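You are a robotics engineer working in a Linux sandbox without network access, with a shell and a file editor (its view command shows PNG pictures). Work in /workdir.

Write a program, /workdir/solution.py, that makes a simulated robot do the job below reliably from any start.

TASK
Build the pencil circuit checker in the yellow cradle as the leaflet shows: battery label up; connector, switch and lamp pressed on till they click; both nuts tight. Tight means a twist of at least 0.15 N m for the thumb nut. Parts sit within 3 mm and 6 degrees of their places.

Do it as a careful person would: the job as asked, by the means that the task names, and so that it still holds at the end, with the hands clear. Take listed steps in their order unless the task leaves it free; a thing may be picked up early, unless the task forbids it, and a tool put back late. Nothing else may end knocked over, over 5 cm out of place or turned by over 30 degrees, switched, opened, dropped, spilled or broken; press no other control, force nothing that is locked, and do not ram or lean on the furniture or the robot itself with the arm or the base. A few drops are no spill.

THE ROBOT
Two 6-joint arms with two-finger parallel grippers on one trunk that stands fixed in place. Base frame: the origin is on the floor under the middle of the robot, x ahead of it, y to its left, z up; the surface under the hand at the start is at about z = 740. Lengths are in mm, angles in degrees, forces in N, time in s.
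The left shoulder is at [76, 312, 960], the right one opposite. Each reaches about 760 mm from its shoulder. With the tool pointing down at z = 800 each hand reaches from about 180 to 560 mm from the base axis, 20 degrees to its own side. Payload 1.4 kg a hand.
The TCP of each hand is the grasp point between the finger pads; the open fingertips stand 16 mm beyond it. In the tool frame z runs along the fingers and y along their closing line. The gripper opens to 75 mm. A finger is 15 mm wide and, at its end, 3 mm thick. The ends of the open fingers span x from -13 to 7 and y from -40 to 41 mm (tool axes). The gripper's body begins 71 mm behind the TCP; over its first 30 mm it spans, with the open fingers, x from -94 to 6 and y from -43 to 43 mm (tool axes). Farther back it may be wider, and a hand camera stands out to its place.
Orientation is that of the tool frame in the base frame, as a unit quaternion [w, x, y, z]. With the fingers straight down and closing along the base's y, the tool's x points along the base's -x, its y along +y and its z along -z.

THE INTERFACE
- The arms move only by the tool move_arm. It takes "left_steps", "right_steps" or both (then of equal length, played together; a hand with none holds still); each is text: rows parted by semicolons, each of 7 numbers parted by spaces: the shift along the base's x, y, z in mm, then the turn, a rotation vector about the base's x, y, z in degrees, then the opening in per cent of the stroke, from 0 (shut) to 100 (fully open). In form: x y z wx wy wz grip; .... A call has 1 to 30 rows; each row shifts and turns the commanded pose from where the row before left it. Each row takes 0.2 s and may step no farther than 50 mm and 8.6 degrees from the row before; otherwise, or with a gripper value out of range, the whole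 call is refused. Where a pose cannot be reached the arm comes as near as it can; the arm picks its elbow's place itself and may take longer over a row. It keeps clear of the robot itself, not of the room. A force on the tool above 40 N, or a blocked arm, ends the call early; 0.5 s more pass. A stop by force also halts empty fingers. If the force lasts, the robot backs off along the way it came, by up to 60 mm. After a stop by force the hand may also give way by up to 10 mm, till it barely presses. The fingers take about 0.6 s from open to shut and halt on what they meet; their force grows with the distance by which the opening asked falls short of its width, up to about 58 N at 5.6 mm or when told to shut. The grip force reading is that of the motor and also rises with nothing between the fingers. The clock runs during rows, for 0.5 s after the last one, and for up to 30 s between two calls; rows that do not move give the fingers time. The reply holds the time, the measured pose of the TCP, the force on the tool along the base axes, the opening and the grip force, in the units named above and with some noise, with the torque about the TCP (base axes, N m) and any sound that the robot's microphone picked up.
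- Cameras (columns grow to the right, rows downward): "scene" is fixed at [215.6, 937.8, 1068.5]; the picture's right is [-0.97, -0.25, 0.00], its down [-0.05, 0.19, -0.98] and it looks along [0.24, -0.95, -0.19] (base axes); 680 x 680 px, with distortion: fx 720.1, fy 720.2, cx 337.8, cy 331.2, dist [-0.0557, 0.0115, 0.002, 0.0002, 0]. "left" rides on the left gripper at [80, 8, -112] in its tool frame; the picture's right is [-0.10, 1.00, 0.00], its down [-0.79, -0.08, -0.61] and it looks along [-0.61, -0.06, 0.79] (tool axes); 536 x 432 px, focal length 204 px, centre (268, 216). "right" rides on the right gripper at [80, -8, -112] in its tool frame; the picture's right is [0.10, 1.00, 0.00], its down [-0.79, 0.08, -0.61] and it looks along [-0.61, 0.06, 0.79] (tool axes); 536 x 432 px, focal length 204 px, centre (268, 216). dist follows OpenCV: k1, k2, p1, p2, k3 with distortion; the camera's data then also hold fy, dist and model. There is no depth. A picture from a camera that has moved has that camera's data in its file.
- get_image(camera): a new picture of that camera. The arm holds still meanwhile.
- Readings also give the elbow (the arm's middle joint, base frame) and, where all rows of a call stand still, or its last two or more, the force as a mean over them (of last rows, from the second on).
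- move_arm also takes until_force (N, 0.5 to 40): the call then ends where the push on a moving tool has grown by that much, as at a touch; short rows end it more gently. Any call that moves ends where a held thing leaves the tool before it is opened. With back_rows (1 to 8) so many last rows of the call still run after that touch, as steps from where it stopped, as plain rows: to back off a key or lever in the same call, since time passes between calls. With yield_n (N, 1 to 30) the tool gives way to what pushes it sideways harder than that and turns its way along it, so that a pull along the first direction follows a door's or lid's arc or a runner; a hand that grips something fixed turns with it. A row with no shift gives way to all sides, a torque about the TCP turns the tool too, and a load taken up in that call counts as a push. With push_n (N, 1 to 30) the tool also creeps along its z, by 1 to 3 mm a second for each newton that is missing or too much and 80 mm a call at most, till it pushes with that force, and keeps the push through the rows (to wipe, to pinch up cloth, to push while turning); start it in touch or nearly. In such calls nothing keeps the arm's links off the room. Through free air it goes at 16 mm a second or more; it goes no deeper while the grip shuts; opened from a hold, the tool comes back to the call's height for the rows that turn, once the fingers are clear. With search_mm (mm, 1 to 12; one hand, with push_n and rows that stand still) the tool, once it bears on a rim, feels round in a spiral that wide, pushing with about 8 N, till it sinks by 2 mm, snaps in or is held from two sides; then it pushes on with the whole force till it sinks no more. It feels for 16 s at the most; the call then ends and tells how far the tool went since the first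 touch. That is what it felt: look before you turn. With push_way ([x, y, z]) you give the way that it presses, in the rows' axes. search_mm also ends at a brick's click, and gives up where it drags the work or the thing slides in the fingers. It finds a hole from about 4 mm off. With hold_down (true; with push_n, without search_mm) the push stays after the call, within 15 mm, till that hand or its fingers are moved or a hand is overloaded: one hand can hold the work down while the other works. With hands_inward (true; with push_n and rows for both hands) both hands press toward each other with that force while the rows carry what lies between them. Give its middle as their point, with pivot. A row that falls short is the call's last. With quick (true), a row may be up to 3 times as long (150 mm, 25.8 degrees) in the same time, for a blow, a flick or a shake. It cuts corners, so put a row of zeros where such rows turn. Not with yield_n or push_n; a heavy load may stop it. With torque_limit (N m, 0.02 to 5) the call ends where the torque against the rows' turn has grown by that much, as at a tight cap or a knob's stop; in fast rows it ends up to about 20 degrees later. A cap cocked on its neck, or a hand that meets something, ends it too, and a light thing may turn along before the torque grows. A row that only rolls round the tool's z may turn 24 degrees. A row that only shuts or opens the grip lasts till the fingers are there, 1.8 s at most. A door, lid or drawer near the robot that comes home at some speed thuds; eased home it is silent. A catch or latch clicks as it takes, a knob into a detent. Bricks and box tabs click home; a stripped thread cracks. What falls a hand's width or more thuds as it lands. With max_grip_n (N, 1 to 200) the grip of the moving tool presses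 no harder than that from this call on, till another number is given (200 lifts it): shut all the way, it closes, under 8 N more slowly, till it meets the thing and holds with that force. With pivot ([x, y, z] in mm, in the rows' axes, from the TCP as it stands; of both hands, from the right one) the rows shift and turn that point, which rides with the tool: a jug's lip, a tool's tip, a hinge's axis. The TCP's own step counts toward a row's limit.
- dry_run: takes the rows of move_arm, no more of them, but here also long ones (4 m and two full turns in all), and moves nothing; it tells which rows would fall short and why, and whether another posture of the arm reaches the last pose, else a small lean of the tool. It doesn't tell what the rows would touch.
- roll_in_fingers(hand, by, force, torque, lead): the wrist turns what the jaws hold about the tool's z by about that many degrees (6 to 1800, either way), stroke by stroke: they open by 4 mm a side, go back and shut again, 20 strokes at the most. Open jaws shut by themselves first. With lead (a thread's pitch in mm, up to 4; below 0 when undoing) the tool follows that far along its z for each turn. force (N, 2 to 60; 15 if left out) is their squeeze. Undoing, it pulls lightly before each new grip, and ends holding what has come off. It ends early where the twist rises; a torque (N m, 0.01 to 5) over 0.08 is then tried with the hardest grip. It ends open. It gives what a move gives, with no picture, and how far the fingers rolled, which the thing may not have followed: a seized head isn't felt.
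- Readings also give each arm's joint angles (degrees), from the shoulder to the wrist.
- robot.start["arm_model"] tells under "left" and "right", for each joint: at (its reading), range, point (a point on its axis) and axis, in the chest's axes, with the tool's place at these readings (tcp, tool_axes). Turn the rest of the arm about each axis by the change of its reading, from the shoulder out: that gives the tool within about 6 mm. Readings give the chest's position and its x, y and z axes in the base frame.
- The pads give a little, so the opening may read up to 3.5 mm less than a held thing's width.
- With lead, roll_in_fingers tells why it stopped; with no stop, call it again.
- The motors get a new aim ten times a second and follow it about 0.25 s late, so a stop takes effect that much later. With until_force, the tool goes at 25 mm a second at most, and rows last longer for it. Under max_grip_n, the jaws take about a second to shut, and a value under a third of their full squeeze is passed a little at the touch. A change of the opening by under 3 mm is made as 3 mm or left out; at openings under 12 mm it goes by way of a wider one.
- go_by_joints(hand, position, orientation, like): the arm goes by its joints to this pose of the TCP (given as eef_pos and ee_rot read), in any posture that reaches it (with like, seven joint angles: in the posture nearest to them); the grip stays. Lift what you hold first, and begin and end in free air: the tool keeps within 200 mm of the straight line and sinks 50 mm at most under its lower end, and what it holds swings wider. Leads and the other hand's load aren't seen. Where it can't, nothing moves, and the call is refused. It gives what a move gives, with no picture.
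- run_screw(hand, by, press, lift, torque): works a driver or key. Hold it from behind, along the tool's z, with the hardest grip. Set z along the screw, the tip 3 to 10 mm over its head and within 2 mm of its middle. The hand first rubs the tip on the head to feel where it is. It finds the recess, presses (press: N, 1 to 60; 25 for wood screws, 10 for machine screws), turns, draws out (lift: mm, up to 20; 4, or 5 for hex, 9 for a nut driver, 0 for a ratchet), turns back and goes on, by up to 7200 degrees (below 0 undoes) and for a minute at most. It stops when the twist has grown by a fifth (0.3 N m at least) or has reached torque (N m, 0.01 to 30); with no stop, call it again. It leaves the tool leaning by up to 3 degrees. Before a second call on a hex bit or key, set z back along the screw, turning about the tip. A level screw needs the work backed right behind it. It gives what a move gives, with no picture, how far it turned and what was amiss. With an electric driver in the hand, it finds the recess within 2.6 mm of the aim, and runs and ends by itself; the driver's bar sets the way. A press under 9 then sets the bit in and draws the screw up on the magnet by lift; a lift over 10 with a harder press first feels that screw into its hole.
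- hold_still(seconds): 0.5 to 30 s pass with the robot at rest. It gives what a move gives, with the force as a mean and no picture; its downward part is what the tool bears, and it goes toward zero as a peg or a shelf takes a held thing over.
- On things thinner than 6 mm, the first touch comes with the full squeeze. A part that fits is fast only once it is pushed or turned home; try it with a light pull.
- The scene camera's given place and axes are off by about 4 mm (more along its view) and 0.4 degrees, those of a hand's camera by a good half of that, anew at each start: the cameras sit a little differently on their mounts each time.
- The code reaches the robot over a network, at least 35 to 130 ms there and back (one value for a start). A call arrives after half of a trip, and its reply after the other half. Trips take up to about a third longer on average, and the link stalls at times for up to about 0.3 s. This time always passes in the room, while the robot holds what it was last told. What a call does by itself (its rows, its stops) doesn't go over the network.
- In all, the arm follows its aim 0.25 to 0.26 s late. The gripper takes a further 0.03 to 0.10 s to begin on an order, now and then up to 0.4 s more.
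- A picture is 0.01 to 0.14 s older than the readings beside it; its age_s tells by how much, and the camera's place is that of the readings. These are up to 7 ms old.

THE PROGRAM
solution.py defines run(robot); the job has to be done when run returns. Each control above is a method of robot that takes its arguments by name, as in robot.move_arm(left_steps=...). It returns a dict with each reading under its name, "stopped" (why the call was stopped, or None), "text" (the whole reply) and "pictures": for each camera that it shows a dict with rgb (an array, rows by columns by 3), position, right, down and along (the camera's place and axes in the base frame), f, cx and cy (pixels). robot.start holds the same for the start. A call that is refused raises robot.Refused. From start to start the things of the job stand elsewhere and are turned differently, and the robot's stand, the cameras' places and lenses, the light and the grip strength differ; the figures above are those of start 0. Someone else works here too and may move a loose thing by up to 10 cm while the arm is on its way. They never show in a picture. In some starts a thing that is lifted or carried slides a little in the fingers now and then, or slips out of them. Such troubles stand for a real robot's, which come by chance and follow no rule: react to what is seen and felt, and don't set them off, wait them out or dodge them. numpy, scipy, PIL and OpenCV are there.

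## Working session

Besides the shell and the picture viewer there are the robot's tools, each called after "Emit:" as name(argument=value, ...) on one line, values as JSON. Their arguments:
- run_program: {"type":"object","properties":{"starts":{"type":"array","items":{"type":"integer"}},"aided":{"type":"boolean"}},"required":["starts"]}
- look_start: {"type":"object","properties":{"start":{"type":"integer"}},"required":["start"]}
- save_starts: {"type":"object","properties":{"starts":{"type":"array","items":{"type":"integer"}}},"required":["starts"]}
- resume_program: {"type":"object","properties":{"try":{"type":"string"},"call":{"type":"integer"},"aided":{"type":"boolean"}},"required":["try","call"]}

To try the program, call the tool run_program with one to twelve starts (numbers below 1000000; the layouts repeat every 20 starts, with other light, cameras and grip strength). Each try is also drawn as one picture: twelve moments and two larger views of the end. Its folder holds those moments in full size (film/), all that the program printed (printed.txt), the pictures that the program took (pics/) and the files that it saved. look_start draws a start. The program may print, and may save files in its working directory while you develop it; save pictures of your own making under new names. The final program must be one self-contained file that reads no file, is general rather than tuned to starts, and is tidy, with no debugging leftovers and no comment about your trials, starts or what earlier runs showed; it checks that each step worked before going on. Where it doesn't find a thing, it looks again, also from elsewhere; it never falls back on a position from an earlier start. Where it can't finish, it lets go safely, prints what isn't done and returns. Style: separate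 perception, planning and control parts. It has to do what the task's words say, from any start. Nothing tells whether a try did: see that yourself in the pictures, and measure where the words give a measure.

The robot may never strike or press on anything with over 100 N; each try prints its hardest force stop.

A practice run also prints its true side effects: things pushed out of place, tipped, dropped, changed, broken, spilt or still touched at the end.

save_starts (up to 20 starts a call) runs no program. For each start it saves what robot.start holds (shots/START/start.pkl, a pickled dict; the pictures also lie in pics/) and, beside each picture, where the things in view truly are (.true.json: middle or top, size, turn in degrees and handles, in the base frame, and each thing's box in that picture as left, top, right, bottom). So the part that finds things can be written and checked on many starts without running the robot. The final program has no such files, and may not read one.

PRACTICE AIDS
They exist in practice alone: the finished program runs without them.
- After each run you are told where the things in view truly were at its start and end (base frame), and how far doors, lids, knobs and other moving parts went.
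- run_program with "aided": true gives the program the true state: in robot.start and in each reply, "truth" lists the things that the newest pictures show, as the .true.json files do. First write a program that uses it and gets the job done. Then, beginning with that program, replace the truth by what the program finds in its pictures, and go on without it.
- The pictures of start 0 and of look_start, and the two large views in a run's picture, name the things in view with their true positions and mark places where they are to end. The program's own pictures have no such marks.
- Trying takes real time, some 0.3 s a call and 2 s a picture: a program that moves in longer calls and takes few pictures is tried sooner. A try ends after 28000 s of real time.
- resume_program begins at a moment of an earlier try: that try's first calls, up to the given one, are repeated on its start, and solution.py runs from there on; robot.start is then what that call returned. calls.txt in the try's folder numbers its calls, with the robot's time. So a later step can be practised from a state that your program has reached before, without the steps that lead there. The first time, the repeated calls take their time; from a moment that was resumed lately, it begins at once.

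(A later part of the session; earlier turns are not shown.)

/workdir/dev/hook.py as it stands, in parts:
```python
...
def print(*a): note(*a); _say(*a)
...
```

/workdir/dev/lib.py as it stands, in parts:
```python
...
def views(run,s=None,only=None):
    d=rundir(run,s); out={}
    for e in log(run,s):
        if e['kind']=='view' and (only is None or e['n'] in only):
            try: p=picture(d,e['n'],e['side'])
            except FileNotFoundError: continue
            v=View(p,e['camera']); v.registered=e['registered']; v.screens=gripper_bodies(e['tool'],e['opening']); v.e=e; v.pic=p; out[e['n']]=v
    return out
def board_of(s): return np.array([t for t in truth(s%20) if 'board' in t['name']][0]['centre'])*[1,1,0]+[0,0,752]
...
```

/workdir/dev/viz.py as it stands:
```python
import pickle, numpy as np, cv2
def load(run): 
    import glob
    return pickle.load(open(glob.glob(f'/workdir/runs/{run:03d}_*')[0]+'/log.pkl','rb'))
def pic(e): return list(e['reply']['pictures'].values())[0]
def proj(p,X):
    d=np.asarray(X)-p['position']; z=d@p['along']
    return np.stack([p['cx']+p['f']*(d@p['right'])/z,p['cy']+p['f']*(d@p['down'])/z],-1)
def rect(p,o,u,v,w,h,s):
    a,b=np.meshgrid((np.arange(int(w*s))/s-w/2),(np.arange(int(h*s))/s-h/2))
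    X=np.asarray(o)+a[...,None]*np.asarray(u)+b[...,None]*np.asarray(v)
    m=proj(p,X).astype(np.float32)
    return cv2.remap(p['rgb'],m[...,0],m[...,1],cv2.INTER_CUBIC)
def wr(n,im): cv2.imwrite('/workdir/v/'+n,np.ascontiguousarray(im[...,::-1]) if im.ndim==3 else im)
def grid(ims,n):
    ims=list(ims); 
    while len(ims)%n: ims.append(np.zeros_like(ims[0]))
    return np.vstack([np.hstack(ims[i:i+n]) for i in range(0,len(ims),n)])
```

```bash
cd /workdir && cat src/c_view.py src/d_mat.py
```

```text
# ======================================================================================
# Perception: pictures and model fitting
# ======================================================================================


class View:
    """A picture with the pose of its camera (x right, y down, z along the view)."""

    def __init__(self, picture, camera=None):
        self.rgb = np.asarray(picture["rgb"], np.float32)
        self.focal = picture["f"]
        self.centre = np.array([picture["cx"], picture["cy"]]) - 0.5
        axes = np.c_[picture["right"], picture["down"], picture["along"]]
        self.told = pose(picture["position"], Rotation.from_matrix(axes).as_matrix())
        self.camera = self.told if camera is None else camera
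        self.registered = False
        self.screens = []
        self._colours = None

    @property
    def eye(self):
        return self.camera[:3, 3]

    @property
    def colours(self):
        if self._colours is None:
            self._colours = classify(self.rgb)
        return self._colours

    def project(self, points):
        local = (points - self.eye) @ self.camera[:3, :3]
        return self.centre + self.focal * local[..., :2] / np.maximum(local[..., 2:], 1.0)

    def local_rays(self, pixels):
        return np.c_[(pixels - self.centre) / self.focal, np.ones(len(pixels))]

    def rays(self, pixels):
        return self.local_rays(pixels) @ self.camera[:3, :3].T

    def on_plane(self, pixels, height):
        rays = self.rays(pixels)
        return self.eye + rays * ((height - self.eye[2]) / np.minimum(rays[:, 2:], -1e-3))

    def inside(self, pixels, margin=3):
        size = np.array(self.rgb.shape[1::-1])
        return np.all((pixels >= margin) & (pixels < size - 1 - margin), axis=-1)


def hidden(eye, points, bodies, slack=0.4):
    """Which points lie behind one of the bodies, each given as (solids, pose)."""
    result = np.zeros(len(points), bool)
    limit = 1 - slack / np.linalg.norm(points - eye, axis=1)
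    for solids, frame in bodies:
        local_eye = apply(inv(frame), eye)
        rays = ((points - eye) @ frame[:3, :3]).astype(np.float32)
        for solid in solids:
            result |= solid.entry(local_eye, rays) < limit
    return result


def visible_edges(view, solids, frame, screens, creases=True):
    """Points (model frame) on the edges that show, and their normals in the picture."""
    eye = apply(inv(frame), view.eye)
    seen = [solid.edges_seen(eye, creases) for solid in solids]
    points = np.vstack([solid.points[s] for solid, s in zip(solids, seen)])
    ways = np.vstack([solid.ways[s] for solid, s in zip(solids, seen)])
    keep = view.inside(view.project(apply(frame, points)))
    points, ways = points[keep], ways[keep]
    world = apply(frame, points)
    across = unit(np.cross(ways @ frame[:3, :3].T, world - view.eye))
    keep = ~hidden(view.eye, world, [(solids, frame)])
    for side in (-1.2, 1.2):
        keep &= ~hidden(view.eye, world + side * across, screens, slack=4.0)
    points, ways, world = points[keep], ways[keep], world[keep]
    along = unit(view.project(apply(frame, points + ways)) - view.project(world))
    return points, np.c_[-along[:, 1], along[:, 0]]


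def nearest_edges(view, pixels, normals, reach):
    """Offset along each normal to the likeliest colour step, and the strength of that step."""
    offsets = np.arange(-reach - 1, reach + 1.01, 0.5)
    profile = 0
    for slide in (-1, 0, 1):
        where = (pixels + slide * normals[:, ::-1] * (1, -1))[:, None] + offsets[:, None] * normals[:, None]
        profile = profile + cv2.remap(view.rgb, where.astype(np.float32), None, cv2.INTER_CUBIC,
                                      borderMode=cv2.BORDER_REPLICATE) / 3
    step = np.linalg.norm(profile[:, 2:] - profile[:, :-2], axis=2)
    before, here, after = step[:, :-2], step[:, 1:-1], step[:, 2:]
    offsets = offsets[2:-2]
    merit = np.sqrt(here) * ((here >= before) & (here > after)) * np.exp(-0.7 * (offsets / reach) ** 2)
    best = np.arange(len(pixels)), merit.argmax(1)
    curve = np.minimum(before[best] - 2 * here[best] + after[best], -1e-6)
    fine = np.clip(0.25 * (before[best] - after[best]) / curve, -0.25, 0.25)
    return offsets[best[1]] + fine, here[best] * (merit[best] > 0)


def edge_misses(view, points, normals, reach):
    """For model edge points: pixels moved per mm, pixels to the edge seen, and how far to trust that."""
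    pixels = view.project(points)
    misses, strength = nearest_edges(view, pixels, normals, reach)
    slopes = ((view.project(points[:, None] + 0.1 * np.eye(3)) - pixels[:, None]) * normals[:, None]).sum(2) / 0.1
    return slopes, misses, strength ** 2 / (strength ** 2 + 10 ** 2) / (1 + (misses / (0.4 * reach)) ** 2) ** 2


def fit_edges(sights, solids, frame, freedom, reaches=(4, 3, 2, 1.5, 1.5), expected=None):
    """Refines a pose on the edges in (view, screens) sights.

    freedom holds, as columns, the steps by which the pose may plausibly differ from the expected
    one.  Returns the pose and the share of its edges that the pictures bear out.
    """
    expected = frame if expected is None else expected
    support = 0.0
    for reach in reaches:
        normal = np.eye(freedom.shape[1])
        pull = np.linalg.pinv(freedom) @ step_between(frame, expected)
        trust = []
        for view, screens in sights:
            points, normals = visible_edges(view, solids, frame, screens)
            if len(points):
                arms = points @ frame[:3, :3].T
                slopes, misses, weights = edge_misses(view, arms + frame[:3, 3], normals, reach)
                slopes = np.c_[slopes, np.radians(np.cross(arms, slopes))] @ freedom
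                normal += slopes.T @ (slopes * weights[:, None])
                pull += slopes.T @ (weights * misses)
                trust.extend(weights)
        frame = moved(frame, freedom @ np.linalg.solve(normal, pull))
        support = np.sum(trust) / (len(trust) + 5)
    return frame, support


def classify(rgb):
    """The colour class of each pixel."""
    smooth = cv2.GaussianBlur(rgb, (0, 0), 0.7)
    hue, saturation, value = cv2.split(cv2.cvtColor(smooth, cv2.COLOR_RGB2HSV))
    vivid = saturation * value > 14
    rules = [(BLUE, vivid & (hue > 195) & (hue < 260) & (saturation > 0.5)),
             (GREEN, vivid & (hue > 125) & (hue < 195) & (saturation > 0.2) & (value > 42)),
             (RED, vivid & ((hue < 18) | (hue > 335)) & (saturation > 0.42)),
             (YELLOW, vivid & (hue < 125) & (saturation > 0.62)),
             (WOOD, vivid & (hue < 90) & (saturation > 0.27)),
             (BLACK, value < 72)]
    return np.select([rule for _, rule in rules], [colour for colour, _ in rules], WHITE).astype(np.uint8)


# ======================================================================================
# Perception: where the camera is over the mat, and where the fingers are before it
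# ======================================================================================


class GridLines:
    """The pixels of a picture that lie on the lines printed on the mat."""

    def __init__(self, view):
        self.view = view
        green = cv2.morphologyEx(np.uint8(view.colours == GREEN), cv2.MORPH_CLOSE, np.ones((3, 3)))
        self.mat = cv2.erode(green, np.ones((7, 7)), borderType=cv2.BORDER_CONSTANT, borderValue=0) > 0
        self.shade = np.log(view.rgb @ np.float32([0.4, 0.45, 0.15]) + 8)
        smooth = cv2.GaussianBlur(self.shade, (0, 0), 0.8)
        gy, gx = np.gradient(smooth)
        xx, yy, xy = (cv2.Sobel(smooth, -1, *order) / 4 for order in ((2, 0), (0, 2), (1, 1)))
        spread = np.hypot((xx - yy) / 2, xy)
        bend = (xx + yy) / 2 - spread
        angle = 0.5 * np.arctan2(-2 * xy, yy - xx)
        crest = -(gx * np.cos(angle) + gy * np.sin(angle)) / np.minimum(bend, -1e-6)
        on_line = self.mat & (np.abs(crest) < 0.6) & (bend < -0.02) & (spread > -0.3 * bend)
        across = np.c_[np.cos(angle[on_line]), np.sin(angle[on_line])]
        self.rays = view.local_rays(np.argwhere(on_line)[:, ::-1] + crest[on_line, None] * across)
        self.planes = np.cross(self.rays, np.c_[-across[:, 1], across[:, 0], np.zeros(len(across))])

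    def locate(self, guess, leeway):
        """The camera pose that puts the lines on the grid, and the share of them that agree."""
        planes, rays = self.planes @ guess[:3, :3].T, self.rays @ guess[:3, :3].T
        axis = (np.abs(planes[:, 1]) > np.abs(planes[:, 0])).astype(int)
        ground = rays[:, :2] / np.maximum(-rays[:, 2:], 0.05)
        out = np.linalg.norm(ground, axis=1)
        apart = np.linalg.norm(ground - np.median(ground[out <= np.quantile(out, 0.6)], 0), axis=1)
        seed = np.argsort(apart)[:2500:3]
        camera = self._search(guess, leeway, self.rays[seed], axis[seed])
        return self._refine(camera, axis, apart / apart[seed].max())

    @staticmethod
    def _search(guess, leeway, rays, axis):
        """Tries tilts, headings and heights for the one at which the lines are most periodic."""
        heights = guess[2, 3] * (1 + 0.02 * np.arange(-3 - 3 * leeway, 4 + 3 * leeway))
        yaws = np.radians(np.arange(-3 - 3 * leeway, 4 + 3 * leeway))
        ways = np.c_[np.cos(yaws), -np.sin(yaws)], np.c_[np.sin(yaws), np.cos(yaws)]
        best, camera = -1.0, None
        for tilt in itertools.product(2.5 * np.arange(-leeway, leeway + 1), repeat=2):
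            turn = rot((*tilt, 0)) @ guess[:3, :3]
            turned_rays = rays @ turn.T
            ground = turned_rays[:, :2] / -turned_rays[:, 2:] * (2 * np.pi / GRID_PITCH)
            phases = [np.float32(heights[:, None, None] * (ways[k] @ ground[axis == k].T)) for k in (0, 1)]
            waves = np.dstack([np.cos(phase).sum(-1) + 1j * np.sin(phase).sum(-1) for phase in phases])
            score = np.abs(waves).sum(-1)
            i, j = np.unravel_index(score.argmax(), score.shape)
            if score[i, j] > best:
                place = -np.angle(waves[i, j]) * GRID_PITCH / (2 * np.pi)
                place = guess[:2, 3] + wrap(place - guess[:2, 3], GRID_PITCH)
                best, camera = score[i, j], pose((*place, heights[i]), rot((0, 0, np.degrees(yaws[j]))) @ turn)
        return camera

    def _refine(self, camera, axis, apart):
        """Least squares over a region that grows from the middle outward."""
        each = np.arange(len(axis)), axis
        for radius, scale in ((1, 3), (1, 1.5), (1.4, 1.5), (2, 1), (3, 0.8), (5, 0.6), (9, 0.5), (9, 0.4), (9, 0.4)):
            rays = self.rays @ camera[:3, :3].T
            depth = camera[2, 3] / np.maximum(-rays[:, 2], 1e-3)
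            gradient = np.eye(3)[axis]
            gradient[:, 2] = rays[each] * depth / camera[2, 3]
            pixel = np.abs(depth) * np.linalg.norm((gradient @ camera[:3, :3])[:, :2], axis=1) / self.view.focal
            miss = wrap(camera[axis, 3] + rays[each] * depth, GRID_PITCH) / pixel
            slopes = np.c_[gradient, np.radians(np.cross(rays * depth[:, None], gradient))] / pixel[:, None]
            weight = (apart <= radius) * (pixel < 2.5) / (1 + (miss / scale) ** 2) ** 2
            normal = slopes.T @ (slopes * weight[:, None]) + 1e-3 * np.eye(6)
            camera = moved(camera, -np.linalg.solve(normal, slopes.T @ (weight * miss)))
        return camera, (weight > 0.3).sum() / max((weight > 0).sum(), 1)

    def count_off(self, camera, guess):
        """Shifts the camera by whole squares so that the heavy lines fall where they are printed."""
        share = np.float32(self.mat)
        mean = cv2.GaussianBlur(self.shade * share, (0, 0), 4) / np.maximum(cv2.GaussianBlur(share, (0, 0), 4), 1e-3)
        contrast = (self.shade - mean)[self.mat]
        rays = self.view.local_rays(np.argwhere(self.mat)[:, ::-1]) @ camera[:3, :3].T
        depth = camera[2, 3] / np.maximum(-rays[:, 2], 1e-3)
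        camera = camera.copy()
        for axis in (0, 1):
            lines = (camera[axis, 3] + rays[:, axis] * depth - HEAVY_LINE_AT[axis]) / GRID_PITCH
            on_line = (depth < 350) & (np.abs(wrap(lines, 1.0)) < 0.08)
            number = np.round(lines[on_line]).astype(int) % 5
            brightness = np.bincount(number, contrast[on_line], 5) / (np.bincount(number, minlength=5) + 20)
            place = camera[axis, 3] - GRID_PITCH * brightness.argmax()
            camera[axis, 3] = guess[axis, 3] + wrap(place - guess[axis, 3], 5 * GRID_PITCH)
        return camera


def register(view):
    """Replaces the view's guessed camera pose by the one that the mat shows, if it can."""
    lines = GridLines(view)
    if len(lines.rays) < 500:
        return
    for leeway in (0, 1, 3):
        camera, agreement = lines.locate(view.camera, leeway)
        if agreement > 0.5:
            view.camera, view.registered = lines.count_off(camera, view.camera), True
            return


def sight_cradle(view, level):
    """The middle of the largest yellow patch on the mat and its size in pixels."""
    yellow = cv2.morphologyEx(np.uint8(view.colours == YELLOW), cv2.MORPH_CLOSE, np.ones((3, 3)))
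    count, labels, stats, _ = cv2.connectedComponentsWithStats(yellow)
    for label in 1 + np.argsort(-stats[1:, cv2.CC_STAT_AREA])[:8]:
        patch = labels == label
        around = cv2.dilate(np.uint8(patch), np.ones((15, 15))) > patch
        places = view.on_plane(np.argwhere(patch)[:, ::-1], level + CRADLE_MIDDLE[2])
        if np.mean(view.colours[around] == GREEN) > 0.2 and 15 < norm(places.std(0)) < 90:
            return np.median(places, 0), patch.sum()
    return None, 0


def nominal_mount(side):
    """The pose of a hand's camera in its tool frame, as drawn."""
    sign = 1 if side == "left" else -1
    return pose((79.5, 7.8 * sign, -112.3), rot((0, 0, 90 + 5.58 * sign)) @ rot((-37.72, 0, 0)))


def measure_mount(shots, mount):
    """Corrects the camera's place on the hand by the fingers' outline in (picture, opening) shots."""
    outlines = []
    for picture, opening in shots:
        view = View(picture, mount)
        for solids, frame in gripper_bodies(pose(), opening)[:2]:
            points, normals = visible_edges(view, solids[:4], frame, [], creases=False)
            trusted = (points[:, 0] > 0) | (points[:, 2] > -29)
            outlines.append((view, apply(frame, points[trusted]), normals[trusted]))
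    across = np.arange(-7, 7.1, 0.7)
    shifts = np.array(list(itertools.product(across, across, range(-6, 7, 3)))) @ mount[:3, :3].T
    score = np.zeros(len(shifts))
    for view, points, normals in outlines:
        shade = cv2.GaussianBlur(np.log(view.rgb.mean(2) + 20), (0, 0), 1)
        slope = np.dstack([cv2.Sobel(shade, -1, 1, 0), cv2.Sobel(shade, -1, 0, 1)])
        pixels = np.round(view.project(points + shifts[:, None])).astype(int)
        score += np.sqrt(np.abs((slope[pixels[..., 1], pixels[..., 0]] * normals).sum(-1))).sum(1)
    shift = shifts[score.argmax()]
    for reach in (3, 2, 1.5, 1.5):
        normal, pull = 0.1 * np.eye(3), np.zeros(3)
        for view, points, normals in outlines:
            slopes, misses, weights = edge_misses(view, points + shift, normals, reach)
            normal += slopes.T @ (slopes * weights[:, None])
            pull += slopes.T @ (weights * misses)
        shift = shift + np.linalg.solve(normal, pull)
    return shifted(mount, -shift)
```

```bash
cd /workdir && cat src/f_arm.py src/h_hand.py dev/hook.py dev/lib.py dev/exp_survey.py
```

```text
# ======================================================================================
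# Planning: the arm's kinematics, calibrated as it goes
# ======================================================================================


class Kinematics:
    """The arm as its motors tell it, in the base frame."""

    def __init__(self, start, side):
        model = {key: np.array(value, float) for key, value in start["arm_model"][side].items()}
        moving = np.linalg.norm(model["axis"], axis=1) > 0.5
        self.limits = model["range"][moving]
        self.points, self.axes = model["point"][moving] + start["chest position"], unit(model["axis"][moving])
        self.home = pose(model["tcp"] + start["chest position"], model["tool_axes"].T)
        self.home, self.points, self.axes = self.chain(-model["at"][moving])
        self.axes, self.home[:3, :3] = self.axes.round(), self.home[:3, :3].round()
        self.points[:, 1] = self.points[0, 1]
        self.points[4:] = self.points[5, 0], self.points[0, 1], self.points[4, 2]
        self.wrist = apply(inv(self.home), self.points[5])

    def chain(self, angles):
        """The tool's pose, with a point on each joint's axis and the axes."""
        frame, points, axes = np.eye(4), [], []
        for point, axis, angle in zip(self.points, self.axes, angles):
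            points.append(apply(frame, point))
            axes.append(frame[:3, :3] @ axis)
            turn = rot(axis * angle)
            frame = frame @ pose(point - turn @ point, turn)
        return frame @ self.home, np.array(points), np.array(axes)

    def solve(self, tool):
        """The joint angles for a tool pose, and the degrees to spare before a limit or full stretch."""
        wrist = apply(tool, self.wrist) - self.points[0]
        heading = np.degrees(np.arctan2(wrist[1], wrist[0]))
        into_plane = rot((0, 0, -heading))
        turn = into_plane @ tool[:3, :3] @ self.home[:3, :3].T
        sense = self.axes[4, 0]
        pitch, roll = np.degrees(np.arctan2(sense * turn[[0, 1], [1, 0]], sense * turn[[2, 1], [1, 2]] * (1, -1)))
        forearm_end = into_plane @ wrist + self.points[0] - rot((0, pitch, 0)) @ (self.points[4] - self.points[3])
        upper, fore, span = (complex(link[2], link[0]) for link in
                             (*np.diff(self.points[1:4], axis=0), forearm_end - self.points[1]))
        bend = np.arccos(np.clip((abs(span) ** 2 - abs(upper) ** 2 - abs(fore) ** 2) / (2 * abs(upper * fore)), -1, 1))
        elbow = bend + np.angle(upper / fore)
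        shoulder, elbow = np.degrees([np.angle(span / (upper + fore * np.exp(1j * elbow))), elbow])
        angles = np.array([heading * self.axes[0, 2], shoulder, elbow, wrap(pitch - shoulder - elbow),
                           np.degrees(np.arccos(np.clip(turn[1, 1], -1, 1))), roll])
        spare = min((angles - self.limits[:, 0]).min(), (self.limits[:, 1] - angles).min(), np.degrees(bend) - 15)
        return angles, spare


class Calibration:
    """A Kalman filter for how the tool's true pose on the mat follows from the joint readings."""

    BASE, TOOL, OFFSET, SAG, PLAY = (slice(6 * i, 6 * i + 6) for i in range(5))
    SPREAD = np.r_[40, 40, 6, 1, 1, 1.5, 1, 1, 1, 0.5, 0.5, 0.5, [2.5] * 6, [0.8] * 6, [0.18] * 6]

    def __init__(self, kinematics, base):
        self.kinematics, self.origin = kinematics, base
        self.state, self.variance = np.zeros(30), np.diag(self.SPREAD ** 2)

    @property
    def base(self):
        return self.origin @ pose(*np.split(self.state[self.BASE], 2))

    @property
    def tip(self):
        return pose(*np.split(self.state[self.TOOL], 2))

    def _load(self, angles):
        """The moment of the arm's weight about each joint, on a scale of about one."""
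        _, points, axes = self.kinematics.chain(angles)
        masses = np.triu(np.tile([0, 0, 1.0, 0.6, 0, 1.0], (6, 1)), 1)
        levers = masses @ points - masses.sum(1)[:, None] * points
        return (levers[:, 0] * axes[:, 1] - levers[:, 1] * axes[:, 0]) / 500

    def _errors(self, angles):
        return self.state[self.OFFSET] + self.state[self.PLAY] + self.state[self.SAG] * self._load(angles)

    def true_pose(self, angles):
        return self.base @ self.kinematics.chain(angles + self._errors(angles))[0] @ self.tip

    def solve(self, tool):
        """The joint readings at which the tool truly has that pose, and the degrees to spare."""
        angles, spare = self.kinematics.solve(inv(self.base) @ tool @ inv(self.tip))
        return angles - self._errors(angles), spare

    def stir(self, travel):
        """Forgets the play of the joints as far as they have turned."""
        keep = np.ones(30)
        keep[self.PLAY] = np.exp(-0.05 - np.abs(travel) / 2)
        self.state *= keep
        self.variance = self.variance * np.outer(keep, keep) + np.diag((1 - keep ** 2) * self.SPREAD ** 2)

    def learn(self, angles, seen):
        base, tool = self.base, self.true_pose(angles)
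        _, points, axes = self.kinematics.chain(angles + self._errors(angles))

        def turning(about, through):
            return np.c_[np.radians(np.cross(about, tool[:3, 3] - through)), about].T

        def freed(frame):
            return np.c_[np.r_[frame[:3, :3], np.zeros((3, 3))], turning(frame[:3, :3].T, frame[:3, 3])]

        joints = turning(axes @ base[:3, :3].T, apply(base, points))
        slopes = np.c_[freed(base), freed(tool), joints, joints * self._load(angles), joints]
        noise = np.diag(np.repeat([0.15, 0.08], 3) ** 2)
        gain = self.variance @ slopes.T @ np.linalg.inv(slopes @ self.variance @ slopes.T + noise)
        self.state += gain @ step_between(tool, seen)
        kept = np.eye(30) - gain @ slopes
        self.variance = kept @ self.variance @ kept.T + gain @ noise @ gain.T


# ======================================================================================
# Control: one hand
# ======================================================================================

FULL_OPENING = 75.0
TRAVEL_LEVEL = 58.0
JOINT_STIFFNESS = np.radians([150, 350, 300, 18, 14, 10]) * 1000     # N mm per degree


class Trouble(Exception):
    """A step did not go as it should."""


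class Hand:
    """Moves one arm in terms of the true pose of its tool, which it keeps track of."""

    def __init__(self, robot, side):
        self.robot, self.side = robot, side
        self.kinematics = Kinematics(robot.start, side)
        self.calibration = Calibration(self.kinematics, pose((0, 0, TABLE_LEVEL - TABLE_IN_BASE)))
        self.mount = nominal_mount(side)
        self.angles = np.zeros(6)
        self.strain = np.zeros(6)
        self._read(robot.start)
        self.asked_opening = self.opening

    def _read(self, reply):
        self.reply = reply
        self.opening = reply[self.side + "_gripper_width"]
        self.force = np.array(reply.get(self.side + "_mean force", reply[self.side + "_ft_force"]))
        self.torque = np.array(reply[self.side + "_ft_torque"])
        turn = Rotation.from_quat(np.roll(reply[self.side + "_ee_rot"], -1)).as_matrix()
        self._follow_reading(pose(reply[self.side + "_eef_pos"], turn))

    def _follow_reading(self, reading):
        angles = self.kinematics.solve(reading)[0]
        self.calibration.stir(angles - self.angles)
        self.reading, self.angles, self.tool = reading, angles, self.calibration.true_pose(angles)

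    def spare(self, tool):
        return self.calibration.solve(tool)[1]

    def photograph(self):
        return self.robot.get_image(camera=self.side)["pictures"][self.side]

    def look(self, picture=None):
        """A view from the hand's camera, which also tells where the tool truly is."""
        view = View(picture or self.photograph())
        self._follow_reading(view.told @ inv(nominal_mount(self.side)))
        view.camera = self.tool @ self.mount
        register(view)
        if view.registered:
            self.tool = view.camera @ inv(self.mount)
            if not self.strain.any():
                self.calibration.learn(self.angles, self.tool)
        view.screens = gripper_bodies(self.tool, self.opening)
        return view

    def send(self, steps, openings=None, **options):
        """Runs rows of steps in the base frame and returns why they were stopped, if they were."""
        openings = np.broadcast_to(self.asked_opening if openings is None else openings, len(steps))
        rows = [" ".join(f"{value:.3f}" for value in (*step, np.clip(opening / FULL_OPENING, 0, 1) * 100))
                for step, opening in zip(steps, openings)]
        self.asked_opening = openings[-1]
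        for first in range(0, len(rows), 30):
            self._read(self.robot.move_arm(**{self.side + "_steps": "; ".join(rows[first:first + 30])}, **options))
            if self.reply["stopped"]:
                break
        return self.reply["stopped"]

    def steps_through(self, tools, pace):
        """The rows that lead through true tool poses and let go of any strain."""
        readings = [moved(self.reading, self.strain)]
        readings += [self.kinematics.chain(self.calibration.solve(tool)[0])[0] for tool in tools]
        self.strain = np.zeros(6)
        steps = []
        for before, after in zip(readings, readings[1:]):
            step = step_between(before, after)
            count = int(max(norm(step[:3]) / pace, norm(step[3:]) / 8.4)) + 1
            steps += [step / count] * count
        return steps

    def move(self, *tools, opening=None, pace=20.0, **options):
        return self.send(self.steps_through(tools, pace) + [np.zeros(6)], opening, **options)

    def travel(self, target, opening=None, load=np.empty((0, 3))):
        """Goes up, across and down to a pose; load holds the corners of what is carried (tool frame)."""
        swing = self.calibration.solve(target)[0] - self.angles
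        way = target[:3, 3] - self.tool[:3, 3]
        outline = np.vstack([load] + [apply(frame, solid.corners)
                                      for solids, frame in gripper_bodies(pose(), FULL_OPENING) for solid in solids])
        count = int(max(norm(way) / 30, np.abs(swing).max() / 5.5)) + 2
        path = []
        for share in (1 - np.cos(np.linspace(0, np.pi, count))) / 2:
            turn = self.calibration.true_pose(self.angles + share * swing)[:3, :3]
            waypoint = pose(self.tool[:3, 3] + share * way, turn)
            path.append(raised(waypoint, max(0.0, TRAVEL_LEVEL - apply(waypoint, outline)[:, 2].min())))
        steps = self.steps_through(path + [target], pace=48.0) + [np.zeros(6)]
        rising = np.cumsum(np.abs(steps)[:, :3].sum(1)) <= path[0][2, 3] - self.tool[2, 3] + 10
        rising[-1] = False
        return self.send(steps, np.where(rising, self.asked_opening, self.asked_opening if opening is None else opening))

    def set_opening(self, opening, pace=FULL_OPENING):
        count = max(1, int(abs(opening - self.opening) / pace))
        self.send(np.zeros((count + 1, 6)), np.r_[np.linspace(self.opening, opening, count + 1)[1:], opening])




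# ---------------- dev hooks
import pickle as _pk, time as _time, traceback as _tb
np.set_printoptions(suppress=True,linewidth=200,precision=2)
_say=print; _trace=open('trace.txt','w')
def note(*a): _say(*a,file=_trace,flush=True)
def print(*a): note(*a); _say(*a)
LOG=[]; _STD=('eef_pos','ee_rot','ft_force','ft_torque','gripper_width','grip_force','joint angles','elbow','mean force')
class _Robot:
    def __init__(s,r): s.r=r; s.start=r.start; s.Refused=r.Refused; s.n=0; s.t0=_time.time(); s.truth=r.start.get('truth')
    def __getattr__(s,name):
        def call(**kw):
            rep=getattr(s.r,name)(**kw); s.n+=1
            if 'truth' in rep: s.truth=rep['truth']
            if name!='get_image':
                side='left' if 'left_steps' in kw or kw.get('hand')=='left' else 'right'
                rows=np.array([[float(x) for x in r.split()] for r in kw[side+'_steps'].split(';')]) if name=='move_arm' else np.zeros((1,7))
                extra={k:v for k,v in rep.items() if not k.endswith(_STD) and k not in ('text','t','pictures','truth','chest position','chest axes') and 'joints allow' not in k and v is not None}
                note('  #%d t=%.0f/%.0f'%(s.n,rep['t'],_time.time()-s.t0),side[0],name if name!='move_arm' else len(rows),rows[:,:6].sum(0).round(1),'g%.0f'%(rows[-1,6]*.75),{k:v for k,v in kw.items() if 'steps' not in k} or '','F',rep.get(side+'_mean force',rep[side+'_ft_force']),'T',rep[side+'_ft_torque'],'w',rep[side+'_gripper_width'],rep[side+'_grip_force'],extra or '')
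                LOG.append(dict(kind='move',n=s.n,side=side,kw=kw,reply={k:v for k,v in rep.items() if k!='pictures'}))
            return rep
        return call
_look=Hand.look
def _logged_look(self,picture=None):
    v=_look(self,picture)
    LOG.append(dict(kind='view',n=0 if picture is self.robot.start['pictures'].get(self.side) and picture is not None else self.robot.n,side=self.side,camera=v.camera,registered=v.registered,tool=self.tool,opening=self.opening,truth=self.robot.truth,angles=self.angles))
    if not v.registered: note('  NOT REGISTERED',self.robot.n)
    return v
Hand.look=_logged_look
_run=run
def run(robot):
    try: _run(_Robot(robot))
    finally: _pk.dump(LOG,open('log.pkl','wb'))
import glob,pickle,json,time,sys
sys.path.insert(0,'/workdir/dev')
for _f in sorted(glob.glob('/workdir/src/*.py')): exec(compile(open(_f).read(),_f,'exec'))
from viz import wr,grid
np.set_printoptions(suppress=True,linewidth=200,precision=2)
def start(s): return pickle.load(open(f'/workdir/shots/{s}/start.pkl','rb'))
def truth(s):
    th={}
    for c in ('scene','left','right'):
        for t in json.load(open(f'/workdir/shots/{s}/pics/000_{c}.true.json'))['things']: th[(t['name'],tuple(t['centre']))]=t
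    return list(th.values())
def overlay(v,bodies,size=500,pad=8,flip=True,screens=(),dots=True):
    pts=np.vstack([v.project(apply(fr,visible_edges(v,sol,fr,list(screens))[0])) for sol,fr in bodies])
    allp=np.vstack([v.project(apply(fr,s.corners)) for sol,fr in bodies for s in sol])
    c=(allp.min(0)+allp.max(0))/2; w=(allp.max(0)-allp.min(0)).max()+2*pad; s=size/w
    M=np.array([[s,0,size/2-s*c[0]],[0,s,size/2-s*c[1]]])
    im=np.clip(cv2.warpAffine(v.rgb,M,(size,size),flags=cv2.INTER_CUBIC),0,255).astype(np.uint8)
    if dots:
        for p in pts*s+M[:,2]: cv2.circle(im,(int(round(p[0])),int(round(p[1]))),1,(255,0,255),-1)
    return np.ascontiguousarray(im[::-1,::-1] if flip else im)
PAL=np.uint8([(30,120,80),(0,0,0),(255,255,255),(255,0,0),(0,0,255),(255,220,0),(150,120,0),(200,150,110),(150,150,150)])
def rundir(run,s=None): return sorted(glob.glob(f'/workdir/runs/{run:03d}_*'+('' if s is None else f'start{s}')))[0]
def log(run,s=None): return pickle.load(open(rundir(run,s)+'/log.pkl','rb'))
def picture(d,n,side):
    if n:
        calls=[int(l.split()[0]) for l in open(d+'/calls.txt') if 'get_image' in l]
        files=sorted(int(f.split('/')[-1].split('_')[0]) for f in glob.glob(d+'/pics/*.png'))
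        n=files[calls.index(n)-len(calls)]
    p=json.load(open(f'{d}/pics/{n:03d}_{side}.json')); p['rgb']=cv2.imread(f'{d}/pics/{n:03d}_{side}.png')[...,::-1].copy(); return p
def views(run,s=None,only=None):
    d=rundir(run,s); out={}
    for e in log(run,s):
        if e['kind']=='view' and (only is None or e['n'] in only):
            try: p=picture(d,e['n'],e['side'])
            except FileNotFoundError: continue
            v=View(p,e['camera']); v.registered=e['registered']; v.screens=gripper_bodies(e['tool'],e['opening']); v.e=e; v.pic=p; out[e['n']]=v
    return out
def board_of(s): return np.array([t for t in truth(s%20) if 'board' in t['name']][0]['centre'])*[1,1,0]+[0,0,752]
def crop(v,c,r=22,size=160,img=None,interp=cv2.INTER_CUBIC):
    p=v.project(np.array(c,float)); w=2*r*v.focal/((c-v.eye)@v.camera[:3,2]); s=size/w
    M=np.array([[s,0,size/2-s*p[0]],[0,s,size/2-s*p[1]]])
    return np.ascontiguousarray(np.clip(cv2.warpAffine(v.rgb if img is None else img,M,(size,size),flags=interp),0,255).astype(np.uint8)[::-1,::-1])
def label(im,t,c=(255,255,0)):
    im=np.ascontiguousarray(im); cv2.putText(im,str(t),(2,12),0,.42,c,1); return im
DOWN=np.diag([-1.,1,-1])
def tool_at(p,yaw=0,pitch=0): return pose(p,rot((0,0,yaw))@rot((0,-pitch,0))@DOWN)
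def run(robot):
    hands={s:Hand(robot,s) for s in ('left','right')}
    board=np.array([t for t in robot.start['truth'] if 'board' in t['name']][0]['centre'])*[1,1,0]+[0,0,752]
    rng=np.random.default_rng(int(abs(robot.start['left_eef_pos'][0]*10)))
    def go(h,T):
        if h.spare(T)<2: return False
        h.travel(T); m=h.tool; h.look(); note('pred err',step_between(m,h.tool),'miss',step_between(T,h.tool)); return True
    def park(h): h.travel(tool_at(np.array([240,420 if h.side=='left' else -420,960])-board))
    for h in hands.values():
        v=View(robot.start['pictures'][h.side]); c,n=sight_cradle(v,752)
        h.mount=measure_mount([(robot.start['pictures'][h.side],75)],h.mount)
        v.camera=shifted(v.told,CRADLE_MIDDLE-c); register(v); v.camera=shifted(v.camera,-50*np.round((sight_cradle(v,0)[0]-CRADLE_MIDDLE)/50))
        h.calibration=Calibration(h.kinematics,pose(CRADLE_MIDDLE-c)); h.calibration.learn(h.angles,v.camera@inv(h.mount)); h.look(); park(h)
    things={(t['name'],tuple(t['centre'])) for t in robot.start['truth']}
    for h,g in ((hands['left'],1),(hands['right'],-1)):
        for y in (0,125,250):
            go(h,tool_at((-70,g*y,100))); things|={(t['name'],tuple(t['centre'])) for t in robot.truth}
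        done=[]
        for n,c in sorted(things,key=lambda t:-g*t[1][1]):
            c=c-board
            if c[1]*g<-1 or not any(k in n for k in ('batt','pencil','bar','nut','plug','cradle')) or any(norm(c-d)<5 for d in done): continue
            done.append(c)
            for k in range(2):
                for t in range(30):
                    if go(h,tool_at((c[0]+rng.normal()*5,c[1]+rng.normal()*5,78 if k==0 else 62),rng.uniform(-70,70)*k-g*20,rng.uniform(20 if c[0]>90 else 0,30+t))): break
        park(h)
```

View /workdir/start0/pics/000_scene.png

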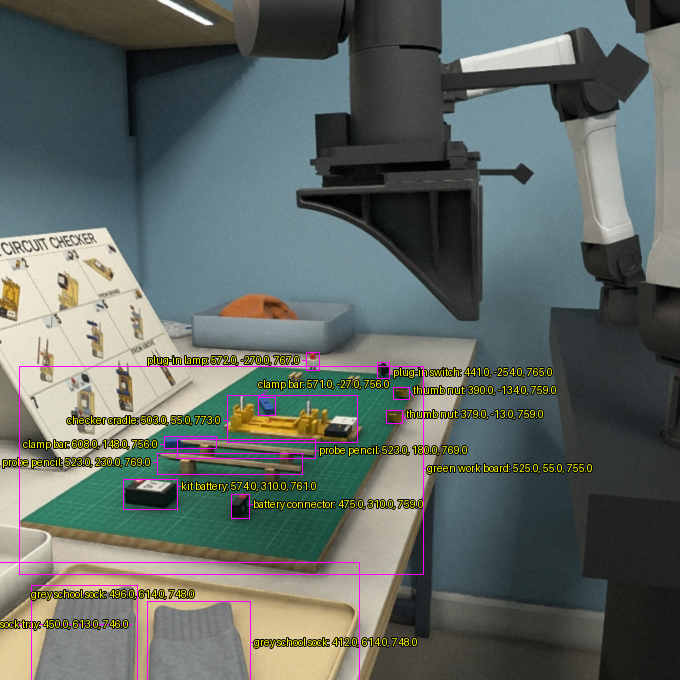

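```bash
cd /workdir && ls runs v && cat dev/viz.py && python3 - <<'E'
exec(open('dev/lib.py').read())
vs=views(8,20)
print(list(vs))
for n,v in vs.items(): print(n,v.e['side'],v.e['tool'][:3,3],v.registered)
b=board_of(20)
v=list(vs.values())[3]
for t in v.e['truth']: print({k:(np.array(x)-b if k=='centre' else x) for k,x in t.items()})
E
```

```text
runs:
002_start1
003_start9
004_start13
005_start11
006_start11
006_start4
006_start7
007_start3
008_start20
008_start29
008_start33
008_start35
008_start37
008_start48
009_start33

v:
a.png
all.png
b.png
leaf.png
import pickle, numpy as np, cv2
def load(run): 
    import glob
    return pickle.load(open(glob.glob(f'/workdir/runs/{run:03d}_*')[0]+'/log.pkl','rb'))
def pic(e): return list(e['reply']['pictures'].values())[0]
def proj(p,X):
    d=np.asarray(X)-p['position']; z=d@p['along']
    return np.stack([p['cx']+p['f']*(d@p['right'])/z,p['cy']+p['f']*(d@p['down'])/z],-1)
def rect(p,o,u,v,w,h,s):
    a,b=np.meshgrid((np.arange(int(w*s))/s-w/2),(np.arange(int(h*s))/s-h/2))
    X=np.asarray(o)+a[...,None]*np.asarray(u)+b[...,None]*np.asarray(v)
    m=proj(p,X).astype(np.float32)
    return cv2.remap(p['rgb'],m[...,0],m[...,1],cv2.INTER_CUBIC)
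def wr(n,im): cv2.imwrite('/workdir/v/'+n,np.ascontiguousarray(im[...,::-1]) if im.ndim==3 else im)
def grid(ims,n):
    ims=list(ims); 
    while len(ims)%n: ims.append(np.zeros_like(ims[0]))
    return np.vstack([np.hstack(ims[i:i+n]) for i in range(0,len(ims),n)])
[1, 3, 6, 8, 10, 12, 14, 16, 18, 20, 22, 24, 26, 28, 30, 32, 34, 37, 39, 41, 43, 45, 47, 49, 51, 53, 55, 57, 59, 61, 63]
1 left [-223.13   75.73  216.47] True
3 right [-270.94 -488.96  241.4 ] True
6 left [-71.43   6.04  75.33] True
8 left [-65.08 123.59  99.66] True
10 left [-72.58 251.43 100.27] True
12 left [ 40.9  265.99  82.58] True
14 left [ 41.2  251.83  57.91] True
16 left [-49.86 242.92  78.07] True
18 left [-44.5  262.44  65.86] True
20 left [ -7.79 175.06  74.75] True
22 left [-10.5  176.72  62.79] True
24 left [  1.5 128.   78.3] True
26 left [ -2.49 132.48  62.49] True
28 left [82.88 94.23 80.14] True
30 left [75.41 99.39 62.39] True
32 left [-16.87  -3.1   73.02] True
34 left [-22.07  -8.07  67.04] True
37 right [ -55.51 -134.43   54.29] True
39 right [ -66.13 -245.79   95.32] True
41 right [  57.29 -331.5    84.5 ] True
43 right [  33.95 -322.04   59.1 ] True
45 right [ -82.2  -314.22   75.14] True
47 right [ -87.94 -308.27   64.41] True
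49 right [-133.47 -179.13   77.2 ] True
51 right [-139.35 -193.07   62.82] True
53 right [ 60.69 -77.96  80.92] True
55 right [ 40.88 -88.9   56.81] True
57 right [-143.4   -59.65   78.29] True
59 right [-148.67  -68.09   65.19] True
61 right [-24.42   9.38  77.38] True
63 right [-23.43  -4.32  63.24] True
{'name': 'kit battery', 'centre': array([ 49., 255.,   9.]), 'size': [26.0, 18.0, 49.0], 'yaw': -90.0, 'tilt': 90, 'foot_top_z': [752.0, 769.0]}
{'name': 'probe pencil', 'centre': array([ -2., 175.,  17.]), 'size': [7.0, 8.0, 172.0], 'yaw': 0.0, 'tilt': 90, 'foot_top_z': [766.0, 773.0]}
{'name': 'probe pencil', 'centre': array([ -2., 125.,  17.]), 'size': [7.0, 8.0, 172.0], 'yaw': 0.0, 'tilt': 90, 'foot_top_z': [766.0, 773.0]}
{'name': 'clamp bar', 'centre': array([83., 93.,  4.]), 'size': [62.0, 14.0, 9.0], 'yaw': -160.0, 'tilt': 0, 'foot_top_z': [752.0, 761.0]}
{'name': 'clamp bar', 'centre': array([ 46., -82.,   4.]), 'size': [62.0, 14.0, 9.0], 'yaw': 120.0, 'tilt': 0, 'foot_top_z': [752.0, 761.0]}
{'name': 'battery connector', 'centre': array([-50., 255.,   7.]), 'size': [26.0, 14.0, 10.0], 'yaw': -90.0, 'tilt': 90, 'foot_top_z': [752.0, 766.0]}
{'name': 'thumb nut', 'centre': array([-146.,  -68.,    7.]), 'size': [22.0, 22.0, 14.0], 'yaw': -135.0, 'tilt': 0, 'foot_top_z': [752.0, 766.0]}
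{'name': 'thumb nut', 'centre': array([-135., -189.,    7.]), 'size': [22.0, 22.0, 14.0], 'yaw': 63.0, 'tilt': 0, 'foot_top_z': [752.0, 766.0]}
{'name': 'plug-in switch', 'centre': array([ -84., -309.,   13.]), 'size': [20.0, 16.0, 26.0], 'yaw': 122.0, 'tilt': 0, 'foot_top_z': [752.0, 778.0]}
{'name': 'plug-in lamp', 'centre': array([  47., -325.,   15.]), 'size': [20.0, 16.0, 31.0], 'yaw': -27.0, 'tilt': 0, 'foot_top_z': [752.0, 783.0]}
{'name': 'checker cradle', 'centre': array([-22.,   0.,  21.]), 'size': [60.0, 163.0, 42.0], 'yaw': -90.0, 'tilt': 0, 'foot_top_z': [752.0, 794.0]}
{'name': 'green work board', 'centre': array([0., 0., 3.]), 'size': [660.0, 300.0, 30.0], 'yaw': -90.0, 'tilt': 0, 'foot_top_z': [740.0, 770.0]}
{'name': 'circuit checker leaflet', 'centre': array([312., -15., 121.]), 'size': [420.0, 193.0, 265.0], 'yaw': -85.0, 'tilt': 0, 'foot_top_z': [740.0, 1005.0]}
{'name': 'grey school sock', 'centre': array([-29., 559.,  -4.]), 'corners': [[489.0, 742.0, 749.0], [506.0, 462.0, 750.0], [555.0, 490.0, 751.0], [534.0, 754.0, 749.0]], 'top_z': 756.0, 'own_corners': [[531.0, 756.0, 749.0], [430.0, 620.0, 749.0], [506.0, 462.0, 750.0], [555.0, 490.0, 751.0]], 'lies_open': 1.0, 'neck': [500.0, 642.0, 745.0]}
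{'name': 'grey school sock', 'centre': array([-113.,  559.,   -4.]), 'corners': [[405.0, 742.0, 749.0], [422.0, 462.0, 750.0], [471.0, 490.0, 751.0], [450.0, 754.0, 749.0]], 'top_z': 756.0, 'own_corners': [[447.0, 756.0, 749.0], [346.0, 620.0, 749.0], [422.0, 462.0, 750.0], [471.0, 490.0, 751.0]], 'lies_open': 1.0, 'neck': [416.0, 642.0, 745.0]}
{'name': 'pink wiping cloth', 'centre': array([151., 504.,  14.]), 'corners': [[609.0, 500.0, 747.0], [710.0, 471.0, 753.0], [696.0, 652.0, 804.0], [641.0, 681.0, 786.0]], 'top_z': 826.0, 'own_corners': [[710.0, 471.0, 753.0], [699.0, 541.0, 745.0], [641.0, 681.0, 786.0], [714.0, 500.0, 777.0]], 'lies_open': 0.24}
```

```bash
cd /workdir && python3 - <<'E'
exec(open('dev/lib.py').read())
vs=views(8,20)
wr('a.png',grid([np.uint8(vs[n].rgb[::-1,::-1]) for n in (8,10,32,39,18,47)],3))
E
```

```text
(no output)
```

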